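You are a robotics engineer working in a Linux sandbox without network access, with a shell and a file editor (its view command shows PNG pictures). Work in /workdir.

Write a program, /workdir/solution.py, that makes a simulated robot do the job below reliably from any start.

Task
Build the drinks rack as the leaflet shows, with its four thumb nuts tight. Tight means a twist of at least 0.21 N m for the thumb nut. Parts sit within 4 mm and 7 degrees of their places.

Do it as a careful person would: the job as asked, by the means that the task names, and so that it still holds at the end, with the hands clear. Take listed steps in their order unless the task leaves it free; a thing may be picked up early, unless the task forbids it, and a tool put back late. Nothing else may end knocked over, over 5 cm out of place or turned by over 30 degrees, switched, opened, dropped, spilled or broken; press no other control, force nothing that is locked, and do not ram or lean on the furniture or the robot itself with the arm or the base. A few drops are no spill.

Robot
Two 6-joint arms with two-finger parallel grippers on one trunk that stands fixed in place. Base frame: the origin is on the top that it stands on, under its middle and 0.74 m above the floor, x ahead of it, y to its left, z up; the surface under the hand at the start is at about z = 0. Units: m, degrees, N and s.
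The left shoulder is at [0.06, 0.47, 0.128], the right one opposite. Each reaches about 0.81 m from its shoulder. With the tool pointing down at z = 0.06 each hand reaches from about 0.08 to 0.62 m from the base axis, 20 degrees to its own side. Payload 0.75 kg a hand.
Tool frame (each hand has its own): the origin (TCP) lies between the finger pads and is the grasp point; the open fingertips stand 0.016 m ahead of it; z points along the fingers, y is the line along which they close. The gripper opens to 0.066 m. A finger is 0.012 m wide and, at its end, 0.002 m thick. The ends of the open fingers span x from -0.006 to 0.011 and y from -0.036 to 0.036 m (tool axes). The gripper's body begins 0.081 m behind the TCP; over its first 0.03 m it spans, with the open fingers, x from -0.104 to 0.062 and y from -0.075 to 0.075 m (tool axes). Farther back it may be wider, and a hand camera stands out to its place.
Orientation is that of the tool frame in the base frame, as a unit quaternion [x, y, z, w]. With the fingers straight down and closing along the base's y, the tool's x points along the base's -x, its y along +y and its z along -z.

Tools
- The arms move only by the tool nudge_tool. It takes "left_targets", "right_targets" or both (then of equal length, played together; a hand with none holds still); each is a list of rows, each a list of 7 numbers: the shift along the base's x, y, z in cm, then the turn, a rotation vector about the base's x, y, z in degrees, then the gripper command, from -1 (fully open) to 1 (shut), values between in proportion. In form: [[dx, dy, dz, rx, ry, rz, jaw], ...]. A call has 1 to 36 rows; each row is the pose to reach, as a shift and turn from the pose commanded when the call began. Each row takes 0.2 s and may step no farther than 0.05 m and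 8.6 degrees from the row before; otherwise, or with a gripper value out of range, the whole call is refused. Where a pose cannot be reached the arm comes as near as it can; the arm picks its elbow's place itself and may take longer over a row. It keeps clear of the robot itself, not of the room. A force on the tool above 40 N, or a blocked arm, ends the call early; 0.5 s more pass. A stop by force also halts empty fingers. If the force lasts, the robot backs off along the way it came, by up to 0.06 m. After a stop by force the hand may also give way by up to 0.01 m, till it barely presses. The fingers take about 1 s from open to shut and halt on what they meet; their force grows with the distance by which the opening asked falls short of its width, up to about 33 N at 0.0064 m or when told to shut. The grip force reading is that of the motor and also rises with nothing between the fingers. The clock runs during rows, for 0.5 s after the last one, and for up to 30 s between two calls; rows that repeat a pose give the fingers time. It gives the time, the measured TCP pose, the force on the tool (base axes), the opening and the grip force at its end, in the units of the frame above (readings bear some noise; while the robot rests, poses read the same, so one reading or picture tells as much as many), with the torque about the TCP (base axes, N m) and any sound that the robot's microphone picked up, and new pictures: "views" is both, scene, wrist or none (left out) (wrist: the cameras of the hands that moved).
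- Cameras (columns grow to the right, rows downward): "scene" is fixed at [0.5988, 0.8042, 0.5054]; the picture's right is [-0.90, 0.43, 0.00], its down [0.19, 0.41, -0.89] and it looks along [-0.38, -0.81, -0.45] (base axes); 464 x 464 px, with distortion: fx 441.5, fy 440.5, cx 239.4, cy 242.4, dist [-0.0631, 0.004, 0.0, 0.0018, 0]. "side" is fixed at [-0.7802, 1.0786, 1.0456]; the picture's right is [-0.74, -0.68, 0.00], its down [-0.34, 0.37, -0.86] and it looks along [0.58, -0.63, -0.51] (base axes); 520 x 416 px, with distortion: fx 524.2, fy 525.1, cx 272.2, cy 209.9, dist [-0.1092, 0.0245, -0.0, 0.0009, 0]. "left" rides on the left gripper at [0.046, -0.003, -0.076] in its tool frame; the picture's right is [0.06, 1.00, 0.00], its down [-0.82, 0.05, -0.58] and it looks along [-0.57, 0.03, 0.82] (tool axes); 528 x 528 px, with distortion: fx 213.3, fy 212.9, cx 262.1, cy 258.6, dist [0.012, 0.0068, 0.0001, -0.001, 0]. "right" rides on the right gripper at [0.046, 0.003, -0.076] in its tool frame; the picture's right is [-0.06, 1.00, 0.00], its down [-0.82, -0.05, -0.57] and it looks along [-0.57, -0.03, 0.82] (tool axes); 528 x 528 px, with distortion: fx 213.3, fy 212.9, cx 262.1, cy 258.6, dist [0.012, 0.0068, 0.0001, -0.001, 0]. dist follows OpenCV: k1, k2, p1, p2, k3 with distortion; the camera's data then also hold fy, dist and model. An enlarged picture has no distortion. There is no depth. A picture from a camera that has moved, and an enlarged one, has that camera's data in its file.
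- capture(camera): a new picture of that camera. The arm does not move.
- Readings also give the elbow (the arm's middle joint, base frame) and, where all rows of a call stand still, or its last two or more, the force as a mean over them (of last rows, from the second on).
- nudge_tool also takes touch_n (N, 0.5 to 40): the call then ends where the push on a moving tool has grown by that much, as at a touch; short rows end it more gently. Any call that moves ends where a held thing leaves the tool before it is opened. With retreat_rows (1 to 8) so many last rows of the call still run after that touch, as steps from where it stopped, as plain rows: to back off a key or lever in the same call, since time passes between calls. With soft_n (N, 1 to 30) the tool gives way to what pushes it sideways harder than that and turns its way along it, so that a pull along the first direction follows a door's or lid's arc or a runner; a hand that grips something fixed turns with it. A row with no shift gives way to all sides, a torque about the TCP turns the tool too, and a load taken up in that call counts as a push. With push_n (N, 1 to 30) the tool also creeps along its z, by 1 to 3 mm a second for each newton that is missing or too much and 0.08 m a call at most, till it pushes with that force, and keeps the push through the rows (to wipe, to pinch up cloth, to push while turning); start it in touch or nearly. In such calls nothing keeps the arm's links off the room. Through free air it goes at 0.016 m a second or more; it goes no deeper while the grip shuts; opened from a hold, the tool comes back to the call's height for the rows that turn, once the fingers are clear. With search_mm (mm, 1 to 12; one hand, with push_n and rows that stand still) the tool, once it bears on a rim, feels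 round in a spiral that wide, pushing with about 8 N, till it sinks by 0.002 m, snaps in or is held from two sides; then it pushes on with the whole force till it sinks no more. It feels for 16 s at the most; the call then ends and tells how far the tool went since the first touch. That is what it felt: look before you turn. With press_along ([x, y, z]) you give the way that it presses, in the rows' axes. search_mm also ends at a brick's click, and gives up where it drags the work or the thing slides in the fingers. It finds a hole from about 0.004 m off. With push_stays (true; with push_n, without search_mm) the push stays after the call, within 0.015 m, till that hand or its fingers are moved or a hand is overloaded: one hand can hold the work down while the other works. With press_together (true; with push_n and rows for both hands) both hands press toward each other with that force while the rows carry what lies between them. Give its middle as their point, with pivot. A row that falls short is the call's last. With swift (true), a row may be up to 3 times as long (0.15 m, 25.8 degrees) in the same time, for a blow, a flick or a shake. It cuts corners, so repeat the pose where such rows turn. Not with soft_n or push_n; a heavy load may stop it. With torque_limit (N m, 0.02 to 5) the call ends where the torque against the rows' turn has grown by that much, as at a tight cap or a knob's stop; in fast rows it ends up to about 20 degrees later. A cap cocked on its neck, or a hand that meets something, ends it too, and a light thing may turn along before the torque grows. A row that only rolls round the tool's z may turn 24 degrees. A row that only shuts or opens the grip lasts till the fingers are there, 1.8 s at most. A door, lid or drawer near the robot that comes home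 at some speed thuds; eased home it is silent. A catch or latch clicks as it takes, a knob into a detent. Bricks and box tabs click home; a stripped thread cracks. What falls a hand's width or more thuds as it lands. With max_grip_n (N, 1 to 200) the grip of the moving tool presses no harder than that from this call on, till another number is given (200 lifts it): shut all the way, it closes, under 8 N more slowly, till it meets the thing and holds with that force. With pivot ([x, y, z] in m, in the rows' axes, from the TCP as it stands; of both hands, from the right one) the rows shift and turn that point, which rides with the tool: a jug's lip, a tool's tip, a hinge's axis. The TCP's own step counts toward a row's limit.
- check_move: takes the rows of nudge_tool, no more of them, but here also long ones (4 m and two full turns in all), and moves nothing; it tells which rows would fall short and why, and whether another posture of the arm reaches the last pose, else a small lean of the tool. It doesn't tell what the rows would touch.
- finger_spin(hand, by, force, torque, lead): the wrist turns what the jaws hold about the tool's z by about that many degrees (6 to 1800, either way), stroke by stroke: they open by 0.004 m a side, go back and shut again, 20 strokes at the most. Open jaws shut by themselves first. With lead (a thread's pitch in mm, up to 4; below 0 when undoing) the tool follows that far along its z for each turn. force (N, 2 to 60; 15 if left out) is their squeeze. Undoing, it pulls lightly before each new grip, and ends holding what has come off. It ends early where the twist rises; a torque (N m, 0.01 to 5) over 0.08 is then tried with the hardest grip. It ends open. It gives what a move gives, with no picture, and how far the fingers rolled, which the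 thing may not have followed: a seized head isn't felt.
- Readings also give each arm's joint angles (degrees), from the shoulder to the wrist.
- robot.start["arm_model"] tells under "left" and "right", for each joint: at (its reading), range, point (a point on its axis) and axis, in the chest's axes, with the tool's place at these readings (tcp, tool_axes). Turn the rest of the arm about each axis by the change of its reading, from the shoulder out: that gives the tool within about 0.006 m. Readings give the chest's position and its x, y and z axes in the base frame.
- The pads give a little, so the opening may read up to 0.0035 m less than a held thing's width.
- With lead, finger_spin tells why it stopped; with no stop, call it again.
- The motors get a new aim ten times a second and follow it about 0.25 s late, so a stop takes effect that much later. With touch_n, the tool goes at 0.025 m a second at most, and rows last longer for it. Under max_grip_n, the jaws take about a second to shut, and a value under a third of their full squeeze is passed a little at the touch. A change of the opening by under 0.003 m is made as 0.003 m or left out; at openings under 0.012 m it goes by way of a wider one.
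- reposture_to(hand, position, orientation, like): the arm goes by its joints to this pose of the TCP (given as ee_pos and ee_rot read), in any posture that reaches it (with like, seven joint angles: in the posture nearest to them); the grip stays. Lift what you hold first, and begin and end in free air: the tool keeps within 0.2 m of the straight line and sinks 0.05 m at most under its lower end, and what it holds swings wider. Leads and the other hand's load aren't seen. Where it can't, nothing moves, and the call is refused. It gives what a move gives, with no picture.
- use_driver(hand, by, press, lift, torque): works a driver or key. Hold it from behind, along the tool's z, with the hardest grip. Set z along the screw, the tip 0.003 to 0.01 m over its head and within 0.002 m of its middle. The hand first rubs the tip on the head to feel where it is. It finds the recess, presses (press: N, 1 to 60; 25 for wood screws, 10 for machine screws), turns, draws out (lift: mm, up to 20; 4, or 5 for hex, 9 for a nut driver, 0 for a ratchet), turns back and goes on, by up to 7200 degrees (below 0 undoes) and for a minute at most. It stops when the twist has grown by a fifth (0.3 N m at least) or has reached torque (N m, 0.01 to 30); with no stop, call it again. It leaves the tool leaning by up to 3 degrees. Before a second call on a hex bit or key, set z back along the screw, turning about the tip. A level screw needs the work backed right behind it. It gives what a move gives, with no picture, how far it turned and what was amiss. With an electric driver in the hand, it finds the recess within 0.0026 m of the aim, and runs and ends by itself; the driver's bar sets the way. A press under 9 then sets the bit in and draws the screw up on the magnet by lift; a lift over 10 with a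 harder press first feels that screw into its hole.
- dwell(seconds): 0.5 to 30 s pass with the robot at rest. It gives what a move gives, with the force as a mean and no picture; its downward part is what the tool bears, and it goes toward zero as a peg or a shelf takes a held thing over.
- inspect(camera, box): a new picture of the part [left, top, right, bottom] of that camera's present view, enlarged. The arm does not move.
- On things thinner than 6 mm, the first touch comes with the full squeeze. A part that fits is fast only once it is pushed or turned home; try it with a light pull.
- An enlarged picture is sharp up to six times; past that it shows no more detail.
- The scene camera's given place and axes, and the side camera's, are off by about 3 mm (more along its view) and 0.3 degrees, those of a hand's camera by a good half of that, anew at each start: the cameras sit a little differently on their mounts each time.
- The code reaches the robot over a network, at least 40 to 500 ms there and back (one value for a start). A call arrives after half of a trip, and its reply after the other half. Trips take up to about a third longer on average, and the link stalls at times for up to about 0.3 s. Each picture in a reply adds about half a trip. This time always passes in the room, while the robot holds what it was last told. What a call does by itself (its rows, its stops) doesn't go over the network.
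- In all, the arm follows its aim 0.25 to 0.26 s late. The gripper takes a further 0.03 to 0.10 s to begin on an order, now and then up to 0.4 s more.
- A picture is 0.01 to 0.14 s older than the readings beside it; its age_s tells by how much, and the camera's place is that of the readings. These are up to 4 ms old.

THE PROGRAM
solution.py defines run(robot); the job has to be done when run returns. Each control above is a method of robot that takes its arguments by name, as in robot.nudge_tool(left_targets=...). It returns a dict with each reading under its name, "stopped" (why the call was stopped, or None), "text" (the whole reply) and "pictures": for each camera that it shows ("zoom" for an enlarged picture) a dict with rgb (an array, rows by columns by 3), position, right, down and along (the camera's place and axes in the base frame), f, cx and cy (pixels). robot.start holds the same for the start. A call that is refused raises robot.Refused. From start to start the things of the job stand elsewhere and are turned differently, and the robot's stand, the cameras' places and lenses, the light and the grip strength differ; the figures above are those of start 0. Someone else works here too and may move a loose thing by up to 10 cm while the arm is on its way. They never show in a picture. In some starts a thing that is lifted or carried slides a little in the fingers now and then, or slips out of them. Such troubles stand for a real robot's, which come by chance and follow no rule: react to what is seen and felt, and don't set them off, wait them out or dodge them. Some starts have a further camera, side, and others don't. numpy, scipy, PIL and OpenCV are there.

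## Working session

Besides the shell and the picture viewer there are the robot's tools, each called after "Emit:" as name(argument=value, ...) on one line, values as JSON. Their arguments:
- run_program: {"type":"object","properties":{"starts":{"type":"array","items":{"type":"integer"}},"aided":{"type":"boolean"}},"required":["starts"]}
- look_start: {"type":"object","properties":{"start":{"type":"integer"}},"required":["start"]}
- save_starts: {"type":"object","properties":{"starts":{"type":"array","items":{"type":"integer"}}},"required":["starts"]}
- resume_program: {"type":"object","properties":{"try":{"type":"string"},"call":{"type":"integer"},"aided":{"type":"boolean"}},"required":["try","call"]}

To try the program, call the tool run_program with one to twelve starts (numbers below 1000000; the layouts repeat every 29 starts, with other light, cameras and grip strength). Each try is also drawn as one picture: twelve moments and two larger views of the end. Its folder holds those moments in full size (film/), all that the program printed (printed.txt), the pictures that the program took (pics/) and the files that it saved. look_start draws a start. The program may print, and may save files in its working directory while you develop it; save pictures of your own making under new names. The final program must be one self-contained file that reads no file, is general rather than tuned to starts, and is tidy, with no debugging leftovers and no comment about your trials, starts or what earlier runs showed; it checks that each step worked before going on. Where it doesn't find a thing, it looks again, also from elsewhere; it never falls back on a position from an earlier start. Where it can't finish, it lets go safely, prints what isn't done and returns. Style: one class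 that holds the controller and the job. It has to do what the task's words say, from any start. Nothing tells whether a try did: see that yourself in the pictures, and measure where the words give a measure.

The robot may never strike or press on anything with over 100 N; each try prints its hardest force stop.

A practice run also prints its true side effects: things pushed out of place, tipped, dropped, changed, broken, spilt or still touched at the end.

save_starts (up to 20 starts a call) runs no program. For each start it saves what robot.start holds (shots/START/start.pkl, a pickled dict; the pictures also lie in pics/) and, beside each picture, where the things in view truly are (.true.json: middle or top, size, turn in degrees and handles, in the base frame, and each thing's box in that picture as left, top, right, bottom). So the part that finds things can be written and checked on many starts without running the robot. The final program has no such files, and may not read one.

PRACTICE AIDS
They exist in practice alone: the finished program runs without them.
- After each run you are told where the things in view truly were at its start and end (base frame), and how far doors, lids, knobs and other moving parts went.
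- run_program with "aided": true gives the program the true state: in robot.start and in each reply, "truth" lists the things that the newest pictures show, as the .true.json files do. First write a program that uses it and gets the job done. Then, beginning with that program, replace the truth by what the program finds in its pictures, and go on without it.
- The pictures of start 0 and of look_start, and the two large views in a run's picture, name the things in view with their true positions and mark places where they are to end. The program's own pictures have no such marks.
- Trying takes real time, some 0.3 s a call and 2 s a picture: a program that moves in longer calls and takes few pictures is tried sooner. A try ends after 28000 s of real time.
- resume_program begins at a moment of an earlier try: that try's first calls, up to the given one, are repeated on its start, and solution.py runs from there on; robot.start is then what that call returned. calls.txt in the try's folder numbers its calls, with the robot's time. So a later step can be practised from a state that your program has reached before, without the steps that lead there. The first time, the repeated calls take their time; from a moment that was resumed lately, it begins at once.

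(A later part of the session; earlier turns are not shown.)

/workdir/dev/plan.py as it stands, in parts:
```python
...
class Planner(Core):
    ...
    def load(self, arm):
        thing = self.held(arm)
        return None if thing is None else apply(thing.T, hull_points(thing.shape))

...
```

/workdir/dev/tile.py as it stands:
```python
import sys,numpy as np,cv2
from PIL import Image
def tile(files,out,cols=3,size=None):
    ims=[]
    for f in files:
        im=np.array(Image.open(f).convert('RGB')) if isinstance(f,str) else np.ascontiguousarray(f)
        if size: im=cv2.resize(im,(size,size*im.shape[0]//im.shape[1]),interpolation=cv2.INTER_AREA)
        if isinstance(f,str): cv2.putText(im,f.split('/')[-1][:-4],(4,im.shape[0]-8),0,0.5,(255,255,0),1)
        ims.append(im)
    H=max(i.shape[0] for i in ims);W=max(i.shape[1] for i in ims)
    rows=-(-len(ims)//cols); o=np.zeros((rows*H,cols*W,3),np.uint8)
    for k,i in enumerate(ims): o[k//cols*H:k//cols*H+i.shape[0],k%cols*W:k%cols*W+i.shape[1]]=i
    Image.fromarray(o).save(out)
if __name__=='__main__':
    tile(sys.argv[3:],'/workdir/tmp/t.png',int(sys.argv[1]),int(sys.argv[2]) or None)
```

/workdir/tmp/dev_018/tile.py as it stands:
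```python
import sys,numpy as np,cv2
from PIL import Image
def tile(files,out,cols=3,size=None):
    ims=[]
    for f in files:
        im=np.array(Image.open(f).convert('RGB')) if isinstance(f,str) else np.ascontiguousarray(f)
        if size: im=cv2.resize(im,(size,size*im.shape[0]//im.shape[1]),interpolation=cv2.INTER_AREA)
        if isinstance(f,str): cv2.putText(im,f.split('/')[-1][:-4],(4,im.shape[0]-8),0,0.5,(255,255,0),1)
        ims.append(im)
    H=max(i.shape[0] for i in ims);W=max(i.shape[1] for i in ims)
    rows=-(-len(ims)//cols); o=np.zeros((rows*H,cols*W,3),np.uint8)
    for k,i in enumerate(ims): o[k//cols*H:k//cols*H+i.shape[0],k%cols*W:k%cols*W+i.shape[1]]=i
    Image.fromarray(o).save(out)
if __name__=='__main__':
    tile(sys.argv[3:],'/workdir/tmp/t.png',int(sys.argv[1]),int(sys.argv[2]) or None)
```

```bash
cd /workdir; grep -n "" runs/024_start3/out.txt | sed -n '/PLAN sign/,/PLAN red/p' | grep -v "joints allow" | cut -c1-200 | head -170; ls runs/024_start3 | head -30
```

```text
236:1869.3 #483 PLAN sign right tilt 10 0.005 0.4 False [ 359.51 -391.82    8.05] [379.98 -67.54 172.4 ]
237:1875.1 #486   pic173 right tray score 0.86 n 957 surprise 0.5 [ 0.04 -0.18 -0.17  0.04 -0.02 -0.03] 
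238:1875.1 #486   pic173 right sign score 1.00 n 140 surprise 0.2 [ 0.07  0.03  0.06  0.07 -0.04  0.  ] 
239:1875.1 #486   TRUTH sign est-true [ 4.44 -1.76  0.04] yaw -0.1 tilt 0.1 0
240:1881.1 #490   lined up [-0.19 -0.62  0.16  0.03  0.14 -0.25]
241:1884.2 #492   gripped 0.0039 33.3 [ 0.22 -0.5  -1.03 -0.14  0.13 -0.09]
242:1900.8 #498   pic174 left deck score 0.86 n 961 surprise 1.8 [ 2.05 -0.25 -0.69  0.02  0.2   0.  ] 
243:1900.8 #498   pic174 left sign score 0.74 n 160 surprise 0.9 [ 0.68 -0.46  1.32 -0.42  0.01  0.41] 
244:1900.8 #498   pic174 left sign score 0.74 n 159 surprise 1.8 [ 0.46  6.38  1.09 -0.35 -0.01  0.32] 
245:1900.8 #498   pic174 left sign score 0.73 n 159 surprise 3.4 [ 0.25 13.25  0.73 -0.28  0.02  0.28] 
246:1900.8 #498   pic174 left sign score 0.48 n 181 surprise 1.2 [ 0.64  0.88  1.39 -0.93 -0.07  0.5 ] REJECT
247:1900.8 #498   TRUTH sign est-true [ 6.71 -2.66 -0.02] yaw -0.2 tilt 0.5 0
248:1900.8 #498   in hand True [ 0.09 -0.93 -0.45  0.54  0.   -0.08]
249:1903.4 #500   pic175 left deck score 0.87 n 963 surprise 0.5 [ 0.09  0.02 -0.02 -0.    0.02 -0.04] 
250:1903.4 #500   pic175 left sign score 0.77 n 168 surprise 0.2 [-0.03  0.69 -0.    0.09 -0.16  0.09] 
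251:1903.4 #500   pic175 left sign score 0.73 n 177 surprise 2.7 [-0.49  2.37 -4.09  1.83  0.71 -1.23] 
252:1903.4 #500   pic175 left sign score 0.59 n 177 surprise 1.7 [-0.25  6.3  -1.08  0.49 -0.   -0.22] REJECT
253:1903.4 #500   pic175 left sign score 0.72 n 178 surprise 4.9 [-0.89 16.01 -4.49  1.98  0.68 -1.44] 
254:1903.4 #500   TRUTH sign est-true [ 6.99 -2.25 -0.64] yaw -0.5 tilt 0.2 0
255:1903.4 #500   in hand True [ 0.05 -0.95 -1.13  0.61 -0.12  0.08]
256:1907.8 #503   lined up [ 0.05  0.12  0.27  0.1  -0.04 -0.12]
257:1909.3 #504   entered [ 0.22  0.29  9.2   0.58 -0.55  0.15] [3.9, 4.6, 1.5]
258:1909.3 #505   pic176 left deck score 0.85 n 759 surprise 0.5 [ 0.04  0.01 -0.16  0.01  0.02 -0.01] 
259:1909.3 #505   pic176 left sign score 0.72 n 192 surprise 1.4 [ 0.18 -0.06  1.58 -1.61 -0.26  0.41] 
260:1909.3 #505   pic176 left sign score 0.72 n 189 surprise 2.2 [-0.11  6.93  1.03 -1.67 -0.26  0.43] 
261:1909.3 #505   pic176 left sign score 0.69 n 144 surprise 3.2 [-0.2  12.07  1.96 -0.4  -0.53  0.18] 
262:1909.3 #505   pic176 left sign score 0.43 n 123 surprise 2.7 [-0.17 10.46  0.42 -0.49 -0.13 -0.04] REJECT
263:1909.3 #505   TRUTH sign est-true [ 7.57 -3.53  0.32] yaw -0.4 tilt 1.8 0
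264:1909.3 #505   in hand True [ 1.07 -1.6  -1.05  1.78  1.05  0.08]
265:1909.3 #505   short 8.9691224240184
266:1912.0 #507   pic177 left deck score 0.85 n 960 surprise 0.3 [ 0.01 -0.04 -0.02  0.01 -0.01 -0.02] 
267:1912.0 #507   pic177 left sign score 0.74 n 163 surprise 1.3 [-0.19 -0.11 -0.67  1.59  0.19 -0.51] 
268:1912.0 #507   pic177 left sign score 0.73 n 163 surprise 2.2 [-0.32  6.82 -1.01  1.62  0.18 -0.55] 
269:1912.0 #507   pic177 left sign score 0.73 n 163 surprise 3.8 [-0.45 13.75 -1.35  1.65  0.18 -0.58] 
270:1912.0 #507   pic177 left sign score 0.60 n 181 surprise 1.5 [ 0.22  3.32  2.07 -0.84 -0.69  0.14] REJECT
271:1912.0 #507   TRUTH sign est-true [ 7.4  -2.03 -0.38] yaw -0.1 tilt 1.6 2
272:1912.0 #507   in hand True [ 0.81 -1.35 -0.99  0.55 -0.05  0.16]
273:1914.4 #509   pic178 left deck score 0.85 n 963 surprise 1.3 [-0.23  0.01  0.14  0.02  0.   -0.04] 
274:1914.4 #509   pic178 left sign score 0.75 n 170 surprise 0.3 [-0.27 -0.48 -0.39 -0.05  0.05 -0.09] 
275:1914.4 #509   pic178 left sign score 0.75 n 169 surprise 1.7 [-0.5   6.46 -0.82 -0.04  0.05 -0.12] 
276:1914.4 #509   pic178 left sign score 0.66 n 179 surprise 2.8 [-0.74  7.44 -3.02  1.54  0.52 -0.87] 
277:1914.4 #509   pic178 left sign score 0.66 n 179 surprise 4.2 [-0.93 14.24 -3.21  1.61  0.49 -0.95] 
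278:1914.4 #509   TRUTH sign est-true [ 6.66 -2.62 -0.13] yaw 0.0 tilt 0.1 0
279:1914.4 #509   in hand True [ 0.66 -0.95 -0.55  0.51  0.03  0.1 ]
280:1918.6 #512   lined up [ 0.01 -0.13  0.31 -0.06 -0.11 -0.05]
281:1920.1 #513   entered [ 0.65 -0.16  8.72  0.18 -0.36 -0.  ] [4.0, 3.1, 3.9]
282:1921.9 #514   seated [ 0.59 -1.88  4.53  0.18 -0.38  0.15] [0.0, 0.1, -0.5]
283:1921.9 #515   pic179 left deck score 0.83 n 766 surprise 0.8 [-0.14  0.01  0.03  0.02  0.01 -0.  ] 
284:1921.9 #515   pic179 left sign score 0.73 n 120 surprise 0.2 [ 0.06 -0.19 -0.56  0.34  0.06  0.15] 
285:1921.9 #515   pic179 left sign score 0.72 n 118 surprise 1.6 [-0.11  6.46 -0.12  0.14 -0.13  0.3 ] 
286:1921.9 #515   pic179 left sign score 0.71 n 116 surprise 3.3 [-0.31 13.12  0.1   0.07 -0.28  0.29] 
287:1921.9 #515   pic179 left sign score 0.46 n 138 surprise 1.0 [ 0.27 -2.05 -0.43 -2.65 -0.27 -1.04] REJECT
288:1921.9 #515   TRUTH sign est-true [ 6.92 -1.72 -0.25] yaw -0.2 tilt 0.6 0
289:1921.9 #515   in hand True [ 0.25 -0.74 -0.33  0.46 -0.34  0.08]
290:1921.9 #515   short 4.3800795282523115
291:1924.8 #517   pic180 left deck score 0.86 n 967 surprise 0.7 [-0.11  0.01  0.11  0.01 -0.01 -0.02] 
292:1924.8 #517   pic180 left sign score 0.76 n 160 surprise 0.4 [ 0.01  0.07  0.86 -0.25 -0.14 -0.16] 
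293:1924.8 #517   pic180 left sign score 0.75 n 159 surprise 1.8 [-0.2   6.96  0.52 -0.2  -0.15 -0.2 ] 
294:1924.8 #517   pic180 left sign score 0.76 n 159 surprise 3.5 [-0.36 13.82  0.23 -0.13 -0.12 -0.26] 
295:1924.8 #517   pic180 left sign score 0.57 n 185 surprise 0.9 [ 0.14  0.6   1.7  -0.36 -0.38  0.15] REJECT
296:1924.8 #517   TRUTH sign est-true [ 7.06 -2.85 -0.16] yaw -0.4 tilt 0.2 0
297:1924.8 #517   in hand True [ 0.85 -1.17 -0.46  0.47 -0.04  0.19]
298:1927.3 #519   pic181 left deck score 0.87 n 962 surprise 0.5 [-0.03  0.03  0.12  0.   -0.   -0.01] 
299:1927.3 #519   pic181 left sign score 0.74 n 172 surprise 0.3 [-0.36  0.11 -0.22  0.03  0.02 -0.09] 
300:1927.3 #519   pic181 left sign score 0.72 n 172 surprise 1.8 [-0.57  6.95 -0.47  0.07 -0.01 -0.14] 
301:1927.3 #519   pic181 left sign score 0.57 n 181 surprise 1.4 [-0.46  5.16 -0.01  0.4  -0.1  -0.24] REJECT
302:1927.3 #519   pic181 left sign score 0.64 n 182 surprise 4.6 [-1.13 14.91 -3.86  1.94  0.7  -1.15] 
303:1927.3 #519   TRUTH sign est-true [ 7.02 -3.04  0.08] yaw -0.2 tilt 0.0 0
304:1927.3 #519   in hand True [ 0.83 -0.8  -0.59  0.38 -0.03  0.17]
305:1931.6 #522   lined up [-0.04 -0.41  2.34 -0.16 -0.15 -0.02]
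306:1933.3 #523   entered [ 0.04 -0.33  8.74  0.25 -0.22 -0.2 ] [4.6, 4.4, 4.1]
307:1935.2 #524   seated [ 0.65 -1.29 -0.55 -0.25 -0.21 -0.29] [0.9, -0.9, 5.4]
308:1935.2 #525   pic182 left deck score 0.83 n 764 surprise 1.1 [ 0.19 -0.02 -0.13 -0.   -0.    0.01] 
309:1935.2 #525   pic182 left sign score 0.70 n 118 surprise 0.5 [ 0.78 -0.24 -1.09  0.5   0.49  0.29] 
310:1935.2 #525   pic182 left sign score 0.68 n 117 surprise 1.7 [ 0.61  6.41 -0.8   0.38  0.33  0.34] 
311:1935.2 #525   pic182 left sign score 0.68 n 115 surprise 3.3 [ 0.45 12.97 -0.33  0.26  0.13  0.33] 
312:1935.2 #525   pic182 left sign score 0.45 n 134 surprise 0.6 [ 0.92 -0.79 -0.21 -0.3   0.13 -0.52] REJECT
313:1935.2 #525   TRUTH sign est-true [ 6.4  -1.18 -0.38] yaw -0.2 tilt 0.4 0
314:1935.2 #525   in hand True [-0.3  -0.86 -0.22  0.31 -0.64 -0.25]
315:1935.2 #525   short -0.7434810486693644
316:1941.5 #529   pic183 left deck score 0.84 n 765 surprise 0.6 [ 0.1  -0.05 -0.01 -0.01  0.01 -0.01] 
317:1941.5 #529   pic183 left sign score 0.89 n 168 surprise 0.9 [ 0.45  0.04 -0.36 -0.28  0.24  0.64] 
318:1941.5 #529   TRUTH sign est-true [ 6.01 -0.8   0.4 ] yaw -0.2 tilt 0.7 0
319:1941.5 #529   placed True [ 0.55  0.57  0.04  0.11 -0.69  0.2 ]
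320:1941.5 #529 SAVED 819
321:1941.5 #529 PLAN divider right tilt 10 0.005 0.4 False [ 249.69 -365.58    8.07] [319.08 -22.92 172.37]
322:1953.6 #532   pic184 right tray score 0.83 n 1159 surprise 1.4 [ 0.27  0.05 -0.46  0.04 -0.03  0.03] 
323:1953.6 #532   pic184 right divider score 0.81 n 167 surprise 0.4 [ 0.1  -0.07 -0.08 -0.13 -0.08  0.09] 
324:1953.6 #532   TRUTH divider est-true [ 4.5  -1.42  0.08] yaw -0.2 tilt 0.1 0
325:1959.7 #536   lined up [-0.89 -0.25 -0.03  0.16 -0.02 -0.3 ]
326:1962.8 #538   gripped 0.0038 32.7 [-0.02 -0.38 -0.13  0.16 -0.15 -0.31]
327:1984.9 #544   pic185 left deck score 0.68 n 658 surprise 0.8 [ 0.47 -0.34 -0.03  0.    0.06 -0.07] 
328:1984.9 #544   pic185 left divider score 0.82 n 82 surprise 1.5 [ 0.08  1.01 -1.3   1.29  1.32  0.44] 
329:1984.9 #544   pic185 left divider score 0.82 n 82 surprise 2.5 [-0.23  7.89 -1.74  1.4   1.31  0.41] 
330:1984.9 #544   pic185 left divider score 0.82 n 83 surprise 4.1 [-0.55 14.8  -2.25  1.48  1.3   0.39] 
331:1984.9 #544   pic185 left divider score 0.45 n 121 surprise 0.4 [ 0.34 -1.17  0.27  0.14  0.29  0.79] REJECT
332:1984.9 #544   TRUTH divider est-true [ 6.26 -0.24  1.11] yaw 1.5 tilt 0.5 1
333:1984.9 #544   in hand True [-0.72  0.76 -1.12 -1.12 -0.97 -1.02]
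334:1986.9 #546   pic186 left deck score 0.68 n 641 surprise 0.2 [-0.01 -0.03  0.02 -0.01 -0.   -0.03] 
335:1986.9 #546   pic186 left divider score 0.84 n 87 surprise 0.4 [-0.15  0.08  0.4   0.35  0.01 -0.07] 
336:1986.9 #546   pic186 left divider score 0.84 n 87 surprise 1.8 [-0.44  6.97  0.03  0.48 -0.05 -0.16] 
337:1986.9 #546   pic186 left divider score 0.84 n 87 surprise 3.6 [-0.72 13.87 -0.33  0.63 -0.1  -0.26] 
338:1986.9 #546   pic186 left divider score 0.45 n 121 surprise 1.2 [-0.43  2.63  1.54 -0.45 -0.64 -0.79] REJECT
339:1986.9 #546   TRUTH divider est-true [ 6.44 -1.06  0.9 ] yaw 1.4 tilt 0.8 1
340:1986.9 #546   in hand True [-0.43  0.46 -1.23 -1.45 -1.07 -0.96]
341:1990.8 #549   lined up [ 0.25  0.35  2.14 -0.11  0.07 -0.05]
342:1992.5 #550   entered [-0.25  1.12  9.8   1.23 -0.73  0.4 ] [4.8, 7.6, 4.6]
343:1992.5 #551   pic187 left deck score 0.70 n 514 surprise 1.4 [ 0.23 -0.14 -0.27 -0.01 -0.02 -0.  ] 
344:1992.5 #551   pic187 left divider score 0.72 n 79 surprise 0.6 [-0.02 -1.07  0.78 -1.05 -0.07 -1.62] 
345:1992.5 #551   pic187 left divider score 0.71 n 78 surprise 1.6 [-0.27  5.84  0.32 -0.94 -0.07 -1.64] 
346:1992.5 #551   pic187 left divider score 0.64 n 78 surprise 3.7 [-0.57 13.99  0.75 -0.03 -0.58 -1.15] 
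347:1992.5 #551   pic187 left divider score 0.42 n 78 surprise 1.6 [-0.64  6.26  0.2  -0.72  0.12 -1.16] REJECT
348:1992.5 #551   TRUTH divider est-true [ 6.15 -1.04  0.03] yaw 1.1 tilt 1.6 1
349:1992.5 #551   in hand True [-0.08 -0.08 -0.19 -1.26  0.84 -1.06]
350:1992.5 #551   short 8.713211962950856
351:1995.1 #553   pic188 left deck score 0.69 n 697 surprise 0.8 [-0.   -0.12 -0.11 -0.02 -0.04 -0.01] 
352:1995.1 #553   pic188 left divider score 0.88 n 76 surprise 0.8 [ 0.02  0.57 -0.91  1.11  0.33  1.23] 
353:1995.1 #553   pic188 left divider score 0.88 n 75 surprise 2.0 [-0.26  7.41 -1.31  1.19  0.37  1.33] 
354:1995.1 #553   pic188 left divider score 0.86 n 74 surprise 3.7 [-0.54 14.25 -1.65  1.37  0.4   1.34] 
355:1995.1 #553   pic188 left divider score 0.41 n 125 surprise 1.6 [ 0.94 -5.78 -0.47 -0.2   0.76  0.6 ] REJECT
356:1995.1 #553   TRUTH divider est-true [ 6.23 -0.68  0.53] yaw 0.8 tilt 1.9 1
357:1995.1 #553   in hand True [-0.42  0.51 -0.81 -1.73 -0.78 -1.17]
358:1997.2 #555   pic189 left deck score 0.66 n 637 surprise 0.9 [ 0.13 -0.11 -0.13 -0.01 -0.01  0.  ] 
359:1997.2 #555   pic189 left divider score 0.82 n 92 surprise 0.6 [ 0.08  0.29 -0.02  0.54 -0.14 -0.33] 
360:1997.2 #555   pic189 left divider score 0.82 n 92 surprise 2.0 [-0.25  7.13 -0.47  0.67 -0.2  -0.39] 
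361:1997.2 #555   pic189 left divider score 0.46 n 119 surprise 0.8 [ 0.03 -1.66  0.85 -0.05 -0.75 -0.33] REJECT
362:1997.2 #555   pic189 left divider score 0.37 n 114 surprise 1.3 [-0.45  4.4   0.57 -0.79 -0.64 -2.26] REJECT
363:1997.2 #555   TRUTH divider est-true [ 6.56 -1.07  1.74] yaw 0.5 tilt 0.4 2
364:1997.2 #555   in hand True [-0.53  0.38 -1.1  -2.31 -0.71 -0.93]
365:2001.2 #558   lined up [ 0.77  1.03  2.3   0.41 -0.27  0.07]
366:2005.6 #562   lined up [-0.43  0.14 -0.1   0.28 -0.15  0.17]
367:2007.0 #563   entered [-0.18  1.52 10.42  0.87 -0.38  0.1 ] [3.7, 7.0, 3.6]
368:2007.0 #564   pic190 left deck score 0.70 n 516 surprise 0.3 [ 0.04 -0.01 -0.05 -0.    0.   -0.01] 
369:2007.0 #564   pic190 left divider score 0.65 n 84 surprise 1.1 [-0.3   0.38  0.89  0.79  0.07 -0.67] 
370:2007.0 #564   pic190 left divider score 0.71 n 79 surprise 1.7 [-0.5   6.39 -0.44 -0.93  0.33 -1.48] 
371:2007.0 #564   pic190 left divider score 0.64 n 80 surprise 3.7 [-0.83 13.97  0.9   0.21 -0.79 -0.85] 
372:2007.0 #564   pic190 left divider score 0.42 n 79 surprise 0.5 [-0.82  1.55  0.34 -0.24 -0.06 -0.38] REJECT
373:2007.0 #564   TRUTH divider est-true [ 6.62 -1.01  0.12] yaw 1.1 tilt 1.6 1
374:2007.0 #564   in hand True [-0.36  0.36 -0.42 -2.23  0.99 -1.42]
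375:2007.0 #564   short 9.821906888062227
376:2009.6 #566   pic191 left deck score 0.69 n 678 surprise 0.3 [-0.    0.   -0.02 -0.01 -0.02 -0.02] 
377:2009.6 #566   pic191 left divider score 0.91 n 76 surprise 0.5 [-0.36  0.66  0.36  0.79 -0.05  1.71] 
378:2009.6 #566   pic191 left divider score 0.91 n 76 surprise 1.9 [-0.69  7.52 -0.14  0.91 -0.09  1.72] 
379:2009.6 #566   pic191 left divider score 0.88 n 75 surprise 3.7 [-1.02 14.34 -0.58  1.1  -0.17  1.74] 
380:2009.6 #566   pic191 left divider score 0.37 n 118 surprise 1.4 [ 0.33 -4.02 -0.51  0.37  1.29  1.16] REJECT
381:2009.6 #566   TRUTH divider est-true [ 6.33 -1.49  0.81] yaw 1.4 tilt 1.8 2
382:2009.6 #566   in hand True [ 0.18  0.14 -1.15 -2.14 -0.88 -1.21]
383:2011.7 #568   pic192 left deck score 0.66 n 641 surprise 0.4 [ 0.06  0.01 -0.01 -0.   -0.01 -0.02] 
384:2011.7 #568   pic192 left divider score 0.85 n 87 surprise 0.8 [ 0.52 -0.79  0.25  0.46 -0.42 -0.55] 
385:2011.7 #568   pic192 left divider score 0.84 n 87 surprise 1.8 [ 0.18  6.07 -0.26  0.55 -0.51 -0.59] 
386:2011.7 #568   pic192 left divider score 0.83 n 87 surprise 3.4 [-0.16 12.94 -0.75  0.68 -0.56 -0.65] 
387:2011.7 #568   pic192 left divider score 0.44 n 121 surprise 1.1 [ 0.    3.19  0.41 -0.19 -0.99 -0.53] REJECT
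388:2011.7 #568   TRUTH divider est-true [ 6.07 -2.08  1.04] yaw 1.3 tilt 0.8 2
389:2011.7 #568   in hand True [-0.06 -0.25 -0.26 -2.71 -0.56 -0.72]
390:2015.8 #571   lined up [-0.82 -0.46 -0.91 -0.32  0.23  0.06]
391:2020.1 #575   lined up [-0.38  0.38  0.89  0.14 -0.13 -0.01]
392:2021.6 #576   entered [-0.73  0.84  9.51  0.83 -0.24  0.04] [3.8, 7.5, 3.4]
393:2021.6 #577   pic193 left deck score 0.71 n 512 surprise 0.2 [ 0.02  0.01 -0.03  0.    0.   -0.01] 
394:2021.6 #577   pic193 left divider score 0.72 n 78 surprise 0.6 [-0.26  0.1  -0.57 -0.72  0.46 -0.98] 
395:2021.6 #577   pic193 left divider score 0.68 n 78 surprise 1.6 [-0.58  6.13 -0.1   0.17 -0.26 -0.68] 
396:2021.6 #577   pic193 left divider score 0.71 n 79 surprise 3.3 [-0.96 12.97 -0.64  0.17 -0.22 -0.51] 
397:2021.6 #577   pic193 left divider score 0.40 n 81 surprise 1.2 [-0.87  4.48 -0.05 -0.21 -0.17  0.02] REJECT
398:2021.6 #577   TRUTH divider est-true [ 6.45 -1.01 -0.04] yaw 1.2 tilt 1.2 2
399:2021.6 #577   in hand True [-0.23  0.33 -0.4  -2.61  0.59 -1.3 ]
400:2021.6 #577   short 9.656724284461959
401:2024.2 #579   pic194 left deck score 0.68 n 694 surprise 0.5 [-0.09 -0.03 -0.01 -0.01 -0.02 -0.01] 
402:2024.2 #579   pic194 left divider score 0.96 n 74 surprise 0.7 [ 0.06  1.02  0.61  0.35 -0.29  1.31] 
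403:2024.2 #579   pic194 left divider score 0.93 n 73 surprise 2.1 [-0.28  7.83  0.2   0.51 -0.27  1.32] 
404:2024.2 #579   pic194 left divider score 0.92 n 73 surprise 3.8 [-0.58 14.63 -0.22  0.69 -0.26  1.35] 
405:2024.2 #579   pic194 left divider score 0.37 n 121 surprise 2.2 [ 1.51 -5.57  0.18  0.31  2.64  1.93] REJECT
calls.txt
film
film.png
fit094.jpg
fit095.jpg
fit096.jpg
fit097.jpg
fit098.jpg
fit099.jpg
fit100.jpg
fit101.jpg
fit102.jpg
fit103.jpg
fit104.jpg
fit105.jpg
fit106.jpg
fit107.jpg
fit108.jpg
fit109.jpg
fit110.jpg
fit111.jpg
fit112.jpg
fit113.jpg
fit114.jpg
fit115.jpg
fit116.jpg
fit117.jpg
fit118.jpg
fit119.jpg
fit120.jpg
```

```bash
cd /workdir; python3 dev/tile.py 3 528 runs/024_start3/fit184.jpg runs/024_start3/fit185.jpg runs/024_start3/fit187.jpg runs/024_start3/fit188.jpg runs/024_start3/fit174.jpg runs/024_start3/fit176.jpg
```

```text
(no output)
```

View /workdir/tmp/t.png

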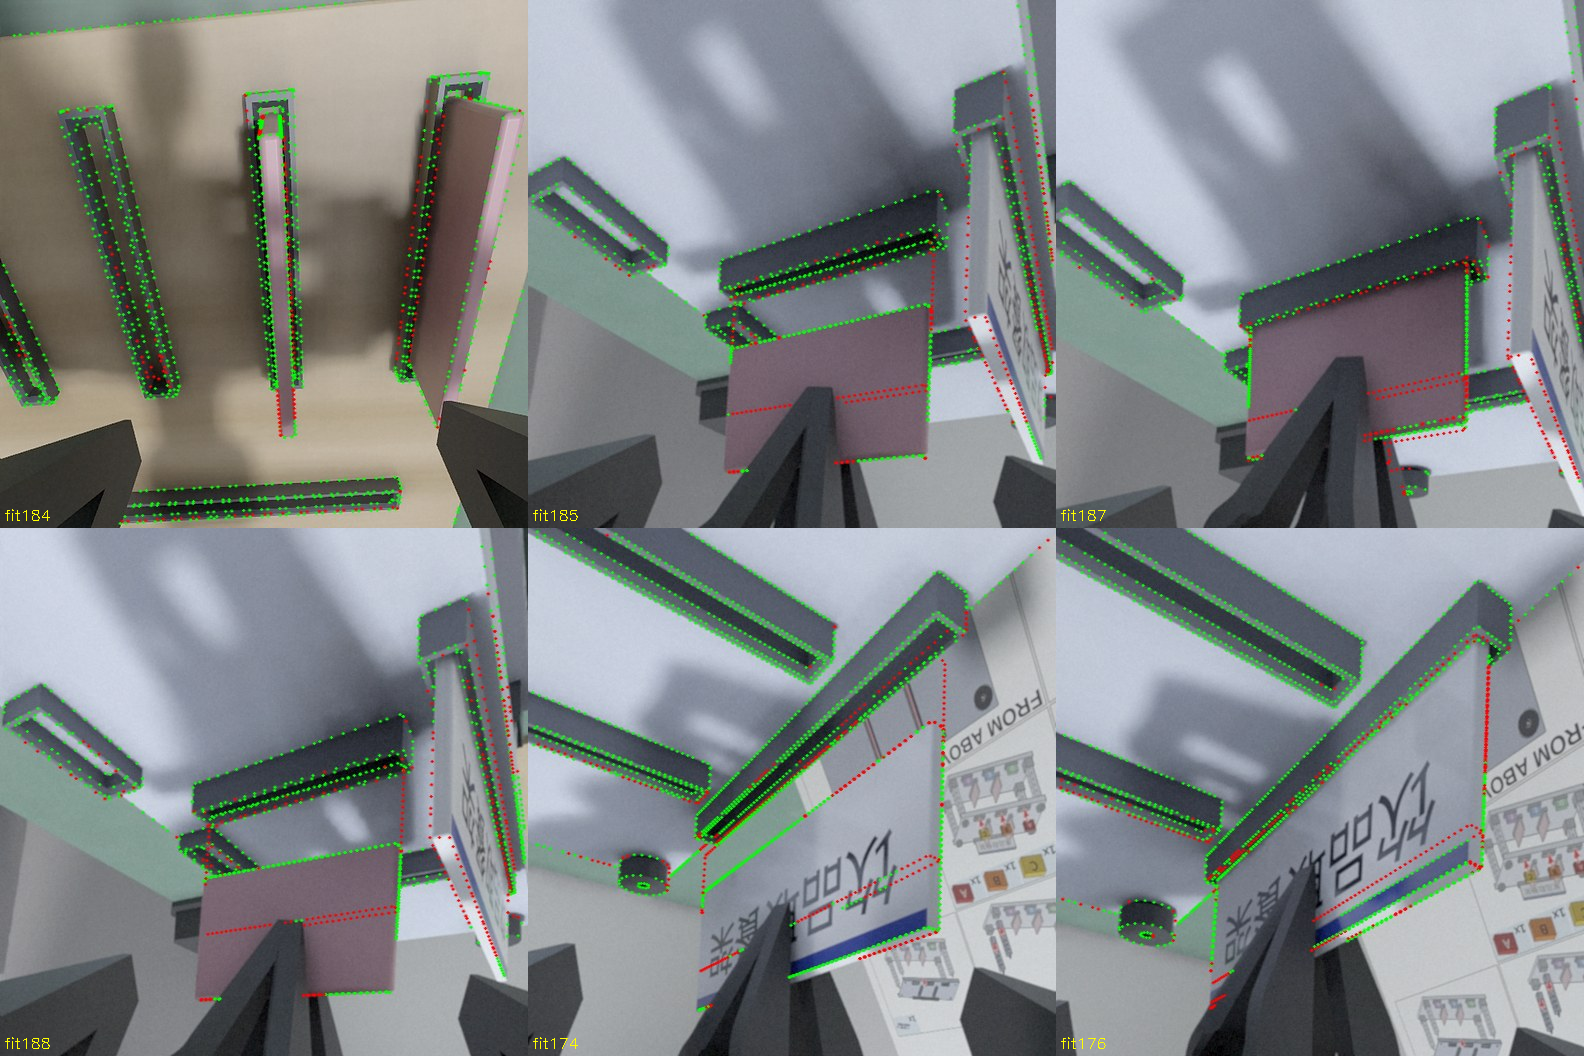

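```bash
cd /workdir; sed -n 1,75p runs/024_start3/out.txt | grep -v "joints allow" | cut -c1-210; sed -n 305,345p runs/024_start3/calls.txt | cut -c1-150
```

```text
 523.9 #0 PLAN nut left tilt 0 0.028 0.1 False [505.79 447.03   0.  ] [371.46  78.21 177.57]
 535.5 #3   pic94 left nut score 0.74 n 144 surprise 1.2 [ 0.72  1.11  2.   -0.3   0.31 -0.61] 
 538.4 #5   pic95 left nut score 0.75 n 146 surprise 1.4 [ 0.11  0.22  0.91 -0.2   2.11 -3.1 ] 
 542.3 #8   lined up [-0.15 -0.2  -0.07  0.1  -0.13  0.07]
 545.4 #10   gripped 0.0263 32.7 [ 0.23  0.07 -0.68  0.08 -0.24  0.04]
 547.9 #13   pic96 left nut score 0.85 n 140 surprise 0.9 [ 0.35  0.47  1.11 -0.59 -0.04  0.45] 
 547.9 #13   in hand True [-0.74  0.31 -0.07 -0.27 -0.35  0.38]
 554.8 #15   pic97 left deck score 0.63 n 191 surprise 1.1 [ 0.15  0.57 -0.55 -0.11  0.08  0.12] 
 554.8 #16   pic98 left nut score 0.89 n 141 surprise 0.2 [ 0.06 -0.05  0.19  0.25 -0.07 -0.08] 
 554.8 #16   in hand True [-0.85  0.37  0.11 -0.15 -0.11  0.35]
 559.8 #19   lined up [-0.3  -0.27 -0.66 -0.01 -0.06 -0.22]
 561.2 #20   entered [ 0.63  0.35  1.49 -0.08  0.24  0.23] [5.2, -5.7, 1.6]
 562.9 #21   seated [-0.11  1.19 -2.18  0.37  0.11  0.19] [2.9, -3.6, 1.4]
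 562.9 #22   pic99 left deck score 0.70 n 178 surprise 1.2 [-0.13  0.5   0.02 -0.08 -0.03  0.14] 
 562.9 #23   pic100 left nut score 0.88 n 139 surprise 0.3 [-0.03  0.01 -0.28 -1.23 -0.13  0.24] 
 562.9 #23   in hand True [-0.61  0.33 -0.15 -0.26 -1.33  0.63]
 562.9 #23   short -1.787219294997422
 569.2 #27   pic101 left deck score 0.31 n 324 surprise 0.5 [ 0.2   0.15  0.08 -0.02  0.1  -0.04] REJECT
 569.2 #27   pic101 left nut score 0.85 n 148 surprise 2.5 [ 0.23 -2.45  1.52 -0.81 -0.76  0.55] 
 569.2 #27   placed True [-0.71  0.09 -1.86 -0.15 -0.85 -0.87]
 574.9 #29   pic102 left nut score 0.70 n 148 surprise 1.6 [ 0.7   0.9   0.97 -0.7   0.14  0.05] 
 581.1 #32   SCREW height 3.96 miss [-0.53 -0.19 -0.01 -0.1  -0.08  0.08] 0.0265
 595.6 #34     roll 289.8 [ 1.98  2.15 -0.66] 0.0263 [0.04, 0.03, 0.08]
 607.3 #38   pic103 left nut score 0.68 n 200 surprise 0.8 [-0.69 -0.08  0.06 -0.13 -0.3  -0.02] 
 612.0 #41   SCREW height 3.85 miss [ 0.56  1.25  0.24 -0.05  0.16  0.52] 0.0264
 625.1 #43     roll 289.5 [ 3.35  2.79 -0.1 ] 0.0263 [-0.05, -0.09, 0.06]
 636.7 #47   pic104 left nut score 0.66 n 201 surprise 1.2 [ 0.09 -0.68  0.79 -0.29  0.38  0.02] 
 639.3 #48   SCREW height 2.88 miss [ 0.33 -0.24  0.93 -0.39  0.04 -1.82] 0.0268
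 654.9 #50     roll 289.7 [3.07 2.33 0.13] 0.0268 [-0.07, -0.14, 0.09]
 666.4 #54   pic105 left nut score 0.64 n 199 surprise 0.9 [-0.19 -0.23  0.65  0.08  0.24  0.13] 
 669.0 #55   SCREW height 2.25 miss [-0.4  -0.71  0.83 -0.48  0.11 -1.76] 0.0264
 683.7 #57     roll 289.9 [3.65 2.37 0.44] 0.0263 [-0.14, -0.12, 0.04]
 695.4 #61   pic106 left nut score 0.62 n 199 surprise 2.1 [-0.01  0.67  1.22  0.43  0.01  0.01] 
 701.1 #65   SCREW height 1.71 miss [ 0.51 -1.5  -2.15  0.02  0.23  0.12] 0.0264
 715.9 #67     roll 289.6 [ 3.74  1.47 -2.5 ] 0.0263 [0.07, -0.08, 0.05]
 727.4 #71   pic107 left nut score 0.67 n 201 surprise 1.3 [ 0.02 -0.96  0.75 -0.1  -0.01 -0.02] 
 733.1 #75   SCREW height 0.6 miss [ 0.75 -0.27 -0.55 -0.11 -0.11 -0.28] 0.0268
 746.3 #77     roll 289.7 [ 3.6   1.77 -0.35] 0.0268 [-0.08, -0.07, 0.09]
 757.8 #81   pic108 left nut score 0.68 n 201 surprise 1.2 [-0.22 -0.68  0.66 -0.34  0.18  0.1 ] 
 760.4 #82   SCREW height -0.3 miss [-0.64 -0.38 -0.12 -0.15 -0.2  -1.91] 0.0266
 773.5 #84     roll 289.8 [ 1.9   1.65 -0.34] 0.0263 [-0.14, -0.07, 0.06]
 785.2 #88   pic109 left nut score 0.67 n 205 surprise 0.9 [ 0.11 -0.49  0.69  0.05  0.14  0.03] 
 787.8 #89   SCREW height -1.1 miss [-0.73 -1.37  1.04 -0.3  -0.37 -2.06] 0.0265
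 796.0 #90   REPLY left stopped in row 24 (left hand): the torque grew by the amount asked; the commanded pose is now the measured one ['stopped in row 24 (left hand): the torque grew by the amount asked; the c
 797.8 #91     roll 135.0 [-2.78  3.18  1.65] 0.0265 [-0.03, 0.04, -0.12]
 801.5 #94   pic110 left nut score 0.78 n 200 surprise 1.4 [-0.7   0.57  0.9  -0.44  0.16  0.21] 
 806.3 #97   SCREW height -1.45 miss [-0.55  0.34  0.95 -0.08 -0.05  0.28] 0.0268
 817.3 #98   REPLY left stopped in row 27 (left hand): the torque grew by the amount asked; the commanded pose is now the measured one ['stopped in row 27 (left hand): the torque grew by the amount asked; the c
 819.1 #99     roll 34.3 [-0.46  1.65  1.12] 0.0262 [-0.03, -0.1, -0.08]
 826.5 #103 SAVED 393
 826.5 #103 PLAN nut left tilt 0 0.028 0.0 False [206.71 347.75  -0.04] [260.16  78.61 177.92]
 834.4 #106   pic111 left nut score 0.85 n 140 surprise 0.6 [ 0.5  -0.24 -0.28 -0.07 -1.41  1.79] 
 837.1 #108   pic112 left nut score 0.79 n 146 surprise 1.4 [ 0.45  0.38  0.3  -0.08  3.22 -4.51] 
 841.0 #111   lined up [ 0.08 -0.08  0.47 -0.15 -0.25  0.33]
 844.1 #113   gripped 0.0262 32.8 [-1.09  0.52 -0.78  0.02  0.19  0.03]
 846.8 #116   pic113 left nut score 0.93 n 142 surprise 0.8 [ 0.38  0.22  0.48 -0.65  0.37 -0.06] 
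 846.8 #116   in hand True [-1.49  0.33 -0.54 -0.31 -0.77 -0.26]
 854.8 #118   pic114 left deck score 0.62 n 325 surprise 1.6 [ 0.67 -0.63 -1.09  0.   -0.11  0.16] 
 854.8 #119   pic115 left nut score 0.89 n 141 surprise 0.2 [ 0.03 -0.02 -0.04  0.43  0.2  -0.19] 
 854.8 #119   in hand True [-1.55  0.35 -0.6  -0.34 -0.33 -0.53]
 859.4 #122   lined up [ 0.57  0.56 -1.51 -0.02 -0.07  0.03]
 864.2 #126   lined up [ 0.27  0.25  0.7  -0.02 -0.07  0.05]
 865.7 #127   entered [ 0.43 -0.74  0.09 -0.02 -0.07 -0.04] [0.5, -0.3, 2.6]
 867.4 #128   seated [ 0.21  0.05 -1.81 -0.12 -0.01  0.05] [2.2, -4.4, -0.9]
 867.4 #129   pic116 left deck score 0.83 n 309 surprise 1.5 [ 0.44  0.49  0.01 -0.06 -0.05  0.13] 
 867.4 #130   pic117 left nut score 0.82 n 141 surprise 0.2 [-0.01  0.05 -0.17 -0.98 -0.1  -0.14] 
 867.4 #130   in hand True [-1.45  0.34 -0.77 -0.23 -1.31 -0.59]
 867.4 #130   short -1.5732211805782603
 873.7 #134   pic118 left deck score 0.52 n 502 surprise 2.2 [ 0.92  0.72 -0.41 -0.02  0.21 -0.26] REJECT
 873.7 #134   pic118 left nut score 0.82 n 148 surprise 2.0 [-0.58 -1.86  1.13 -1.04 -0.01 -0.39] 
 873.7 #134   placed True [-0.64  0.24 -1.49 -0.96 -0.4   0.31]
 879.1 #136   pic119 left nut score 0.78 n 148 surprise 1.1 [ 0.61  0.26  0.64 -0.55  0.33  0.09] 
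 885.5 #139   SCREW height 4.25 miss [ 0.5   0.86 -1.53  0.26 -0.06 -0.04] 0.0263
 899.4 #141     roll 289.9 [ 3.07  1.5  -1.73] 0.0263 [-0.01, -0.01, 0.04]
 910.9 #145   pic120 left nut score 0.75 n 206 surprise 1.6 [-0.95  1.06 -0.09  0.26  0.2   0.09] 
305 555.1 s inspect
306 555.8 s inspect
307 557.3 s nudge_tool
308 558.5 s nudge_tool
309 559.8 s nudge_tool
310 561.2 s nudge_tool
311 562.9 s nudge_tool
312 563.2 s inspect
313 563.9 s inspect
314 566.1 s nudge_tool
315 567.8 s nudge_tool
316 569.2 s nudge_tool
317 569.6 s inspect
318 574.9 s nudge_tool
319 575.3 s inspect
320 577.9 s nudge_tool
321 579.1 s nudge_tool
322 581.1 s nudge_tool
323 590.0 s nudge_tool
324 595.6 s nudge_tool
325 597.6 s nudge_tool
326 602.7 s nudge_tool
327 607.3 s nudge_tool
328 607.7 s inspect
329 609.0 s nudge_tool
330 610.0 s nudge_tool
331 612.0 s nudge_tool
332 619.7 s nudge_tool
333 625.1 s nudge_tool
334 627.2 s nudge_tool
335 632.2 s nudge_tool
336 636.7 s nudge_tool
337 637.0 s inspect
338 639.3 s nudge_tool
339 649.6 s nudge_tool
340 654.9 s nudge_tool
341 656.9 s nudge_tool
342 662.0 s nudge_tool
343 666.4 s nudge_tool
344 666.7 s inspect
345 669.0 s nudge_tool
```

```bash
cd /workdir; grep -n "" runs/024_start3/out.txt | sed -n '/PLAN red/,/PLAN yellow/p' | grep -v "joints allow" | grep -v REJECT| cut -c1-170 | head -70; cat shots/3/pics/000_left.true.json | python3 -c "
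import json,sys
d=json.load(sys.stdin)
for t in (d if isinstance(d,list) else d.get('things',d)): print(t)" | cut -c1-300 | head -8
```

```text
508:2107.4 #634 PLAN red right tilt 30 0.012 2.2 False [454.02 -68.02  -0.11] [254.31  20.13 172.4 ]
509:2123.3 #637   pic210 right red score 1.00 n 141 surprise 1.6 [ 0.01  0.92  3.26  0.27  0.86 -0.41] 
510:2123.3 #637   TRUTH red est-true [ 4.58 -0.83 -0.24] yaw 0.1 tilt 0.3 0
511:2124.9 #639   pic211 right red score 0.98 n 143 surprise 1.3 [ 0.27 -0.25  0.12  0.44 -0.13  0.07] 
512:2124.9 #639   TRUTH red est-true [ 4.39 -0.99 -0.33] yaw -0.1 tilt 0.7 0
513:2129.0 #642   lined up [ 0.22 -0.8  -0.79  0.03  0.   -0.25]
514:2132.1 #644   gripped 0.0108 33.1 [-1.   -1.12 -1.4  -0.23  0.44  0.09]
515:2134.7 #647   pic212 right red score 0.91 n 127 surprise 0.5 [ 0.14  0.98 -0.8   0.3  -0.32  0.1 ] 
516:2134.7 #647   pic212 right red score 0.87 n 127 surprise 2.2 [ 0.33  7.26 -3.83  0.32 -0.33  0.09] 
517:2134.7 #647   pic212 right red score 0.85 n 129 surprise 4.0 [ 0.53 13.3  -6.4  -2.55 -0.12  0.23] 
519:2134.7 #647   TRUTH red est-true [ 5.3  -1.01 -0.27] yaw -0.4 tilt 1.6 0
520:2134.7 #647   in hand True [-0.96  0.11 -2.48  0.19  0.52  0.26]
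521:2145.3 #650   pic213 right deck score 0.64 n 594 surprise 1.2 [ 0.17  0.03 -0.45 -0.02  0.09  0.01] 
522:2145.3 #651   pic214 right red score 0.90 n 124 surprise 0.1 [ 0.02 -0.11  0.27 -0.46  0.09 -0.02] 
523:2145.3 #651   pic214 right red score 0.94 n 125 surprise 1.9 [ 0.23  6.14 -2.38 -2.7   0.19  0.07] 
524:2145.3 #651   pic214 right red score 0.83 n 128 surprise 3.8 [ 0.42 12.26 -4.89 -4.72  0.25  0.1 ] 
526:2145.3 #651   TRUTH red est-true [ 6.73 -0.   -0.5 ] yaw -0.4 tilt 2.5 1
527:2145.3 #651   in hand True [-0.81  0.12 -1.91  0.14 -2.19  0.22]
528:2150.0 #654   lined up [-1.08  0.01  0.79  0.03  0.03  0.26]
529:2154.5 #658   lined up [-0.36  0.22  0.48 -0.15  0.21  0.22]
530:2156.0 #659   entered [-0.3   1.17  4.81  0.52 -0.23 -0.06] [2.1, 5.0, 1.7]
531:2157.6 #660   seated [-0.6   2.07 -0.31  0.36 -0.15  0.28] [0.5, 4.1, 9.5]
532:2157.6 #661   pic215 right deck score 0.76 n 407 surprise 0.9 [ 0.04  0.17  0.09 -0.08  0.08  0.01] 
533:2157.6 #662   pic216 right red score 0.87 n 106 surprise 1.9 [ 0.04  1.94  0.48  8.75 -0.41 -0.31] 
534:2157.6 #662   pic216 right red score 0.92 n 102 surprise 1.9 [ 0.14  6.31 -2.28 -1.05 -0.02 -0.14] 
535:2157.6 #662   pic216 right red score 0.93 n 103 surprise 3.8 [ 0.33 12.55 -5.56 -1.01 -0.03 -0.13] 
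537:2157.6 #662   TRUTH red est-true [ 6.75  0.92 -1.22] yaw -0.1 tilt 1.3 1
538:2157.6 #662   in hand True [-1.27  0.07 -1.23  0.3  -3.22  0.11]
539:2157.6 #662   short -0.7027375175075179
540:2164.0 #666   pic217 right deck score 0.75 n 703 surprise 0.9 [-0.11  0.21 -0.14  0.01  0.02  0.04] 
541:2164.0 #666   pic217 right red score 0.99 n 121 surprise 3.5 [-0.11 -1.13  3.48 -0.22  0.63 -0.24] 
542:2164.0 #666   TRUTH red est-true [ 6.45  1.33 -1.81] yaw -0.7 tilt 0.3 0
543:2164.0 #666   placed True [ 0.14  2.34 -2.3   0.23  0.06  0.67]
544:2164.0 #666 SAVED 956
545:2164.0 #666 PLAN orange right tilt 0 0.012 0.3 False [ 143.9  -153.1    -0.02] [253.67 -65.95 172.48]
546:2169.4 #668   pic218 right orange score 0.82 n 136 surprise 2.0 [-2.35  0.97  1.4   0.23 -0.43 -0.42] 
547:2169.4 #668   TRUTH orange est-true [ 5.41 -0.72 -0.29] yaw 0.1 tilt 0.4 0
548:2172.0 #670   pic219 right orange score 0.99 n 140 surprise 2.8 [-0.07 -0.08  1.79  0.14 -0.19  0.06] 
549:2172.0 #670   TRUTH orange est-true [ 4.6  -0.33 -1.01] yaw -0.1 tilt 0.5 0
550:2175.9 #673   lined up [-0.33 -0.58 -0.41 -0.2   0.07  0.06]
551:2179.2 #675   gripped 0.0108 33.0 [ 0.99 -1.03  0.23 -0.17 -0.38 -0.4 ]
552:2181.7 #678   pic220 right orange score 0.83 n 145 surprise 0.4 [ 0.1   0.14 -0.66 -0.04 -0.15 -0.2 ] 
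553:2181.7 #678   pic220 right orange score 0.83 n 145 surprise 1.9 [ 0.08  4.11 -6.4  -0.06 -0.15 -0.2 ] 
554:2181.7 #678   pic220 right orange score 0.76 n 140 surprise 2.6 [ 0.18  5.52 -8.5  -0.46  0.1  -0.57] 
555:2181.7 #678   pic220 right orange score 0.74 n 137 surprise 4.1 [  0.21   9.16 -13.48  -0.29   0.21  -0.74] 
556:2181.7 #678   TRUTH orange est-true [ 3.89 -0.83 -0.38] yaw -0.2 tilt 0.4 0
557:2181.7 #678   in hand True [-0.66  0.13 -0.4   0.24 -0.39 -0.08]
558:2191.6 #681   pic221 right deck score 0.83 n 567 surprise 1.0 [-0.03  0.02 -0.51 -0.02 -0.02 -0.02] 
559:2191.6 #682   pic222 right orange score 0.78 n 144 surprise 0.8 [-0.21 -0.08 -1.23  1.17 -0.72 -0.32] 
560:2191.6 #682   pic222 right orange score 0.87 n 145 surprise 2.3 [-0.26  3.84 -7.82 -2.19 -0.27 -0.33] 
561:2191.6 #682   pic222 right orange score 0.77 n 143 surprise 3.7 [ -0.19   7.88 -12.32   0.69  -0.53  -0.19] 
562:2191.6 #682   pic222 right orange score 0.64 n 132 surprise 3.7 [  0.31   8.6  -10.6    3.43  -0.88  -0.88] 
563:2191.6 #682   TRUTH orange est-true [ 6.04 -0.88  0.31] yaw -0.5 tilt 2.0 0
564:2191.6 #682   in hand True [ 0.84  0.04 -1.94  0.78 -2.55 -0.19]
565:2196.4 #685   lined up [ 0.48  1.69  1.54  0.4  -0.29 -0.01]
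566:2200.8 #689   lined up [ 0.32 -0.27  0.96  0.07  0.03 -0.09]
567:2202.2 #690   entered [ 0.32  0.35  2.85  0.24 -0.13 -0.02] [2.7, 6.2, 2.1]
568:2203.9 #691   seated [ 0.25  0.95  0.05  0.08  0.03 -0.02] [0.7, 2.0, 9.3]
569:2203.9 #692   pic223 right deck score 0.91 n 462 surprise 0.8 [ 0.06  0.02 -0.28  0.05 -0.   -0.01] 
570:2203.9 #693   pic224 right orange score 0.90 n 128 surprise 0.9 [0.2  0.13 1.98 2.03 0.17 0.45] 
571:2203.9 #693   pic224 right orange score 0.87 n 128 surprise 1.6 [ 0.17  3.91 -3.88  2.03  0.21  0.47] 
572:2203.9 #693   pic224 right orange score 0.90 n 126 surprise 3.2 [ 0.12  7.7  -9.73  1.99  0.13  0.43] 
573:2203.9 #693   pic224 right orange score 0.92 n 126 surprise 4.9 [  0.08  11.48 -15.61   1.99   0.14   0.43] 
574:2203.9 #693   TRUTH orange est-true [ 6.01 -0.2  -1.12] yaw -0.6 tilt 1.9 2
575:2203.9 #693   in hand True [-0.67  0.08 -0.16  0.31 -0.59  0.08]
576:2203.9 #693   short -1.7143171719525008
577:2210.3 #697   pic225 right deck score 0.84 n 661 surprise 1.0 [ 0.03  0.02 -0.49 -0.    0.02 -0.01] 
578:2210.3 #697   pic225 right orange score 0.87 n 128 surprise 3.8 [-0.08 -0.9   3.91  0.61  0.25  0.34] 
579:2210.3 #697   TRUTH orange est-true [ 5.88 -0.77 -2.77] yaw -0.5 tilt 0.8 0
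580:2210.3 #697   placed True [ 0.02  1.   -3.39 -0.58  0.43 -0.14]
{'name': 'upper deck', 'centre': [0.304, 0.227, 0.015], 'size': [0.324, 0.15, 0.03], 'yaw': -4.0, 'tilt': 0, 'foot_top_z': [0.0, 0.03], 'box': [286, -26, 534, 244]}
{'name': 'rack post', 'centre': [0.445, -0.303, 0.091], 'size': [0.02, 0.02, 0.166], 'yaw': -90.0, 'tilt': 0, 'foot_top_z': [0.008, 0.174]}
{'name': 'bay divider', 'centre': [0.245, -0.312, 0.033], 'size': [0.005, 0.08, 0.05], 'yaw': -90.0, 'tilt': 0, 'foot_top_z': [0.008, 0.058]}
{'name': 'rack post', 'centre': [0.445, -0.361, 0.091], 'size': [0.02, 0.02, 0.166], 'yaw': -90.0, 'tilt': 0, 'foot_top_z': [0.008, 0.174]}
{'name': 'bay divider', 'centre': [0.245, -0.364, 0.033], 'size': [0.005, 0.08, 0.05], 'yaw': -90.0, 'tilt': 0, 'foot_top_z': [0.008, 0.058]}
{'name': 'rack post', 'centre': [0.445, -0.419, 0.091], 'size': [0.02, 0.02, 0.166], 'yaw': -90.0, 'tilt': 0, 'foot_top_z': [0.008, 0.174]}
{'name': 'bay divider', 'centre': [0.245, -0.416, 0.033], 'size': [0.005, 0.08, 0.05], 'yaw': -90.0, 'tilt': 0, 'foot_top_z': [0.008, 0.058]}
{'name': 'rack post', 'centre': [0.445, -0.477, 0.091], 'size': [0.02, 0.02, 0.166], 'yaw': -90.0, 'tilt': 0, 'foot_top_z': [0.008, 0.174]}
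```

```bash
cd /workdir; python3 dev/tile.py 3 528 runs/024_start3/fit210.jpg runs/024_start3/fit212.jpg runs/024_start3/fit217.jpg runs/024_start3/fit219.jpg runs/024_start3/fit222.jpg runs/024_start3/fit225.jpg; python3 -c "
import json
d=json.load(open('/workdir/shots/3/pics/000_scene.true.json'))
for t in (d if isinstance(d,list) else d.get('things',d)): print(t['name'],t['size'],t.get('foot_top_z'))" | sort -u
```

```text
bay divider [0.005, 0.08, 0.05] [0.008, 0.058]
blue bay tag [0.036, 0.012, 0.03] [0.0, 0.03]
drinks sign [0.15, 0.005, 0.06] [0.008, 0.068]
green bay tag [0.036, 0.012, 0.03] [0.0, 0.03]
orange bay tag [0.036, 0.012, 0.03] [0.0, 0.03]
purple bay tag [0.036, 0.012, 0.03] [0.0, 0.03]
rack post [0.02, 0.02, 0.166] [0.008, 0.174]
red bay tag [0.036, 0.012, 0.03] [0.0, 0.03]
upper deck [0.324, 0.15, 0.03] [0.0, 0.03]
yellow bay tag [0.036, 0.012, 0.03] [0.0, 0.03]
```

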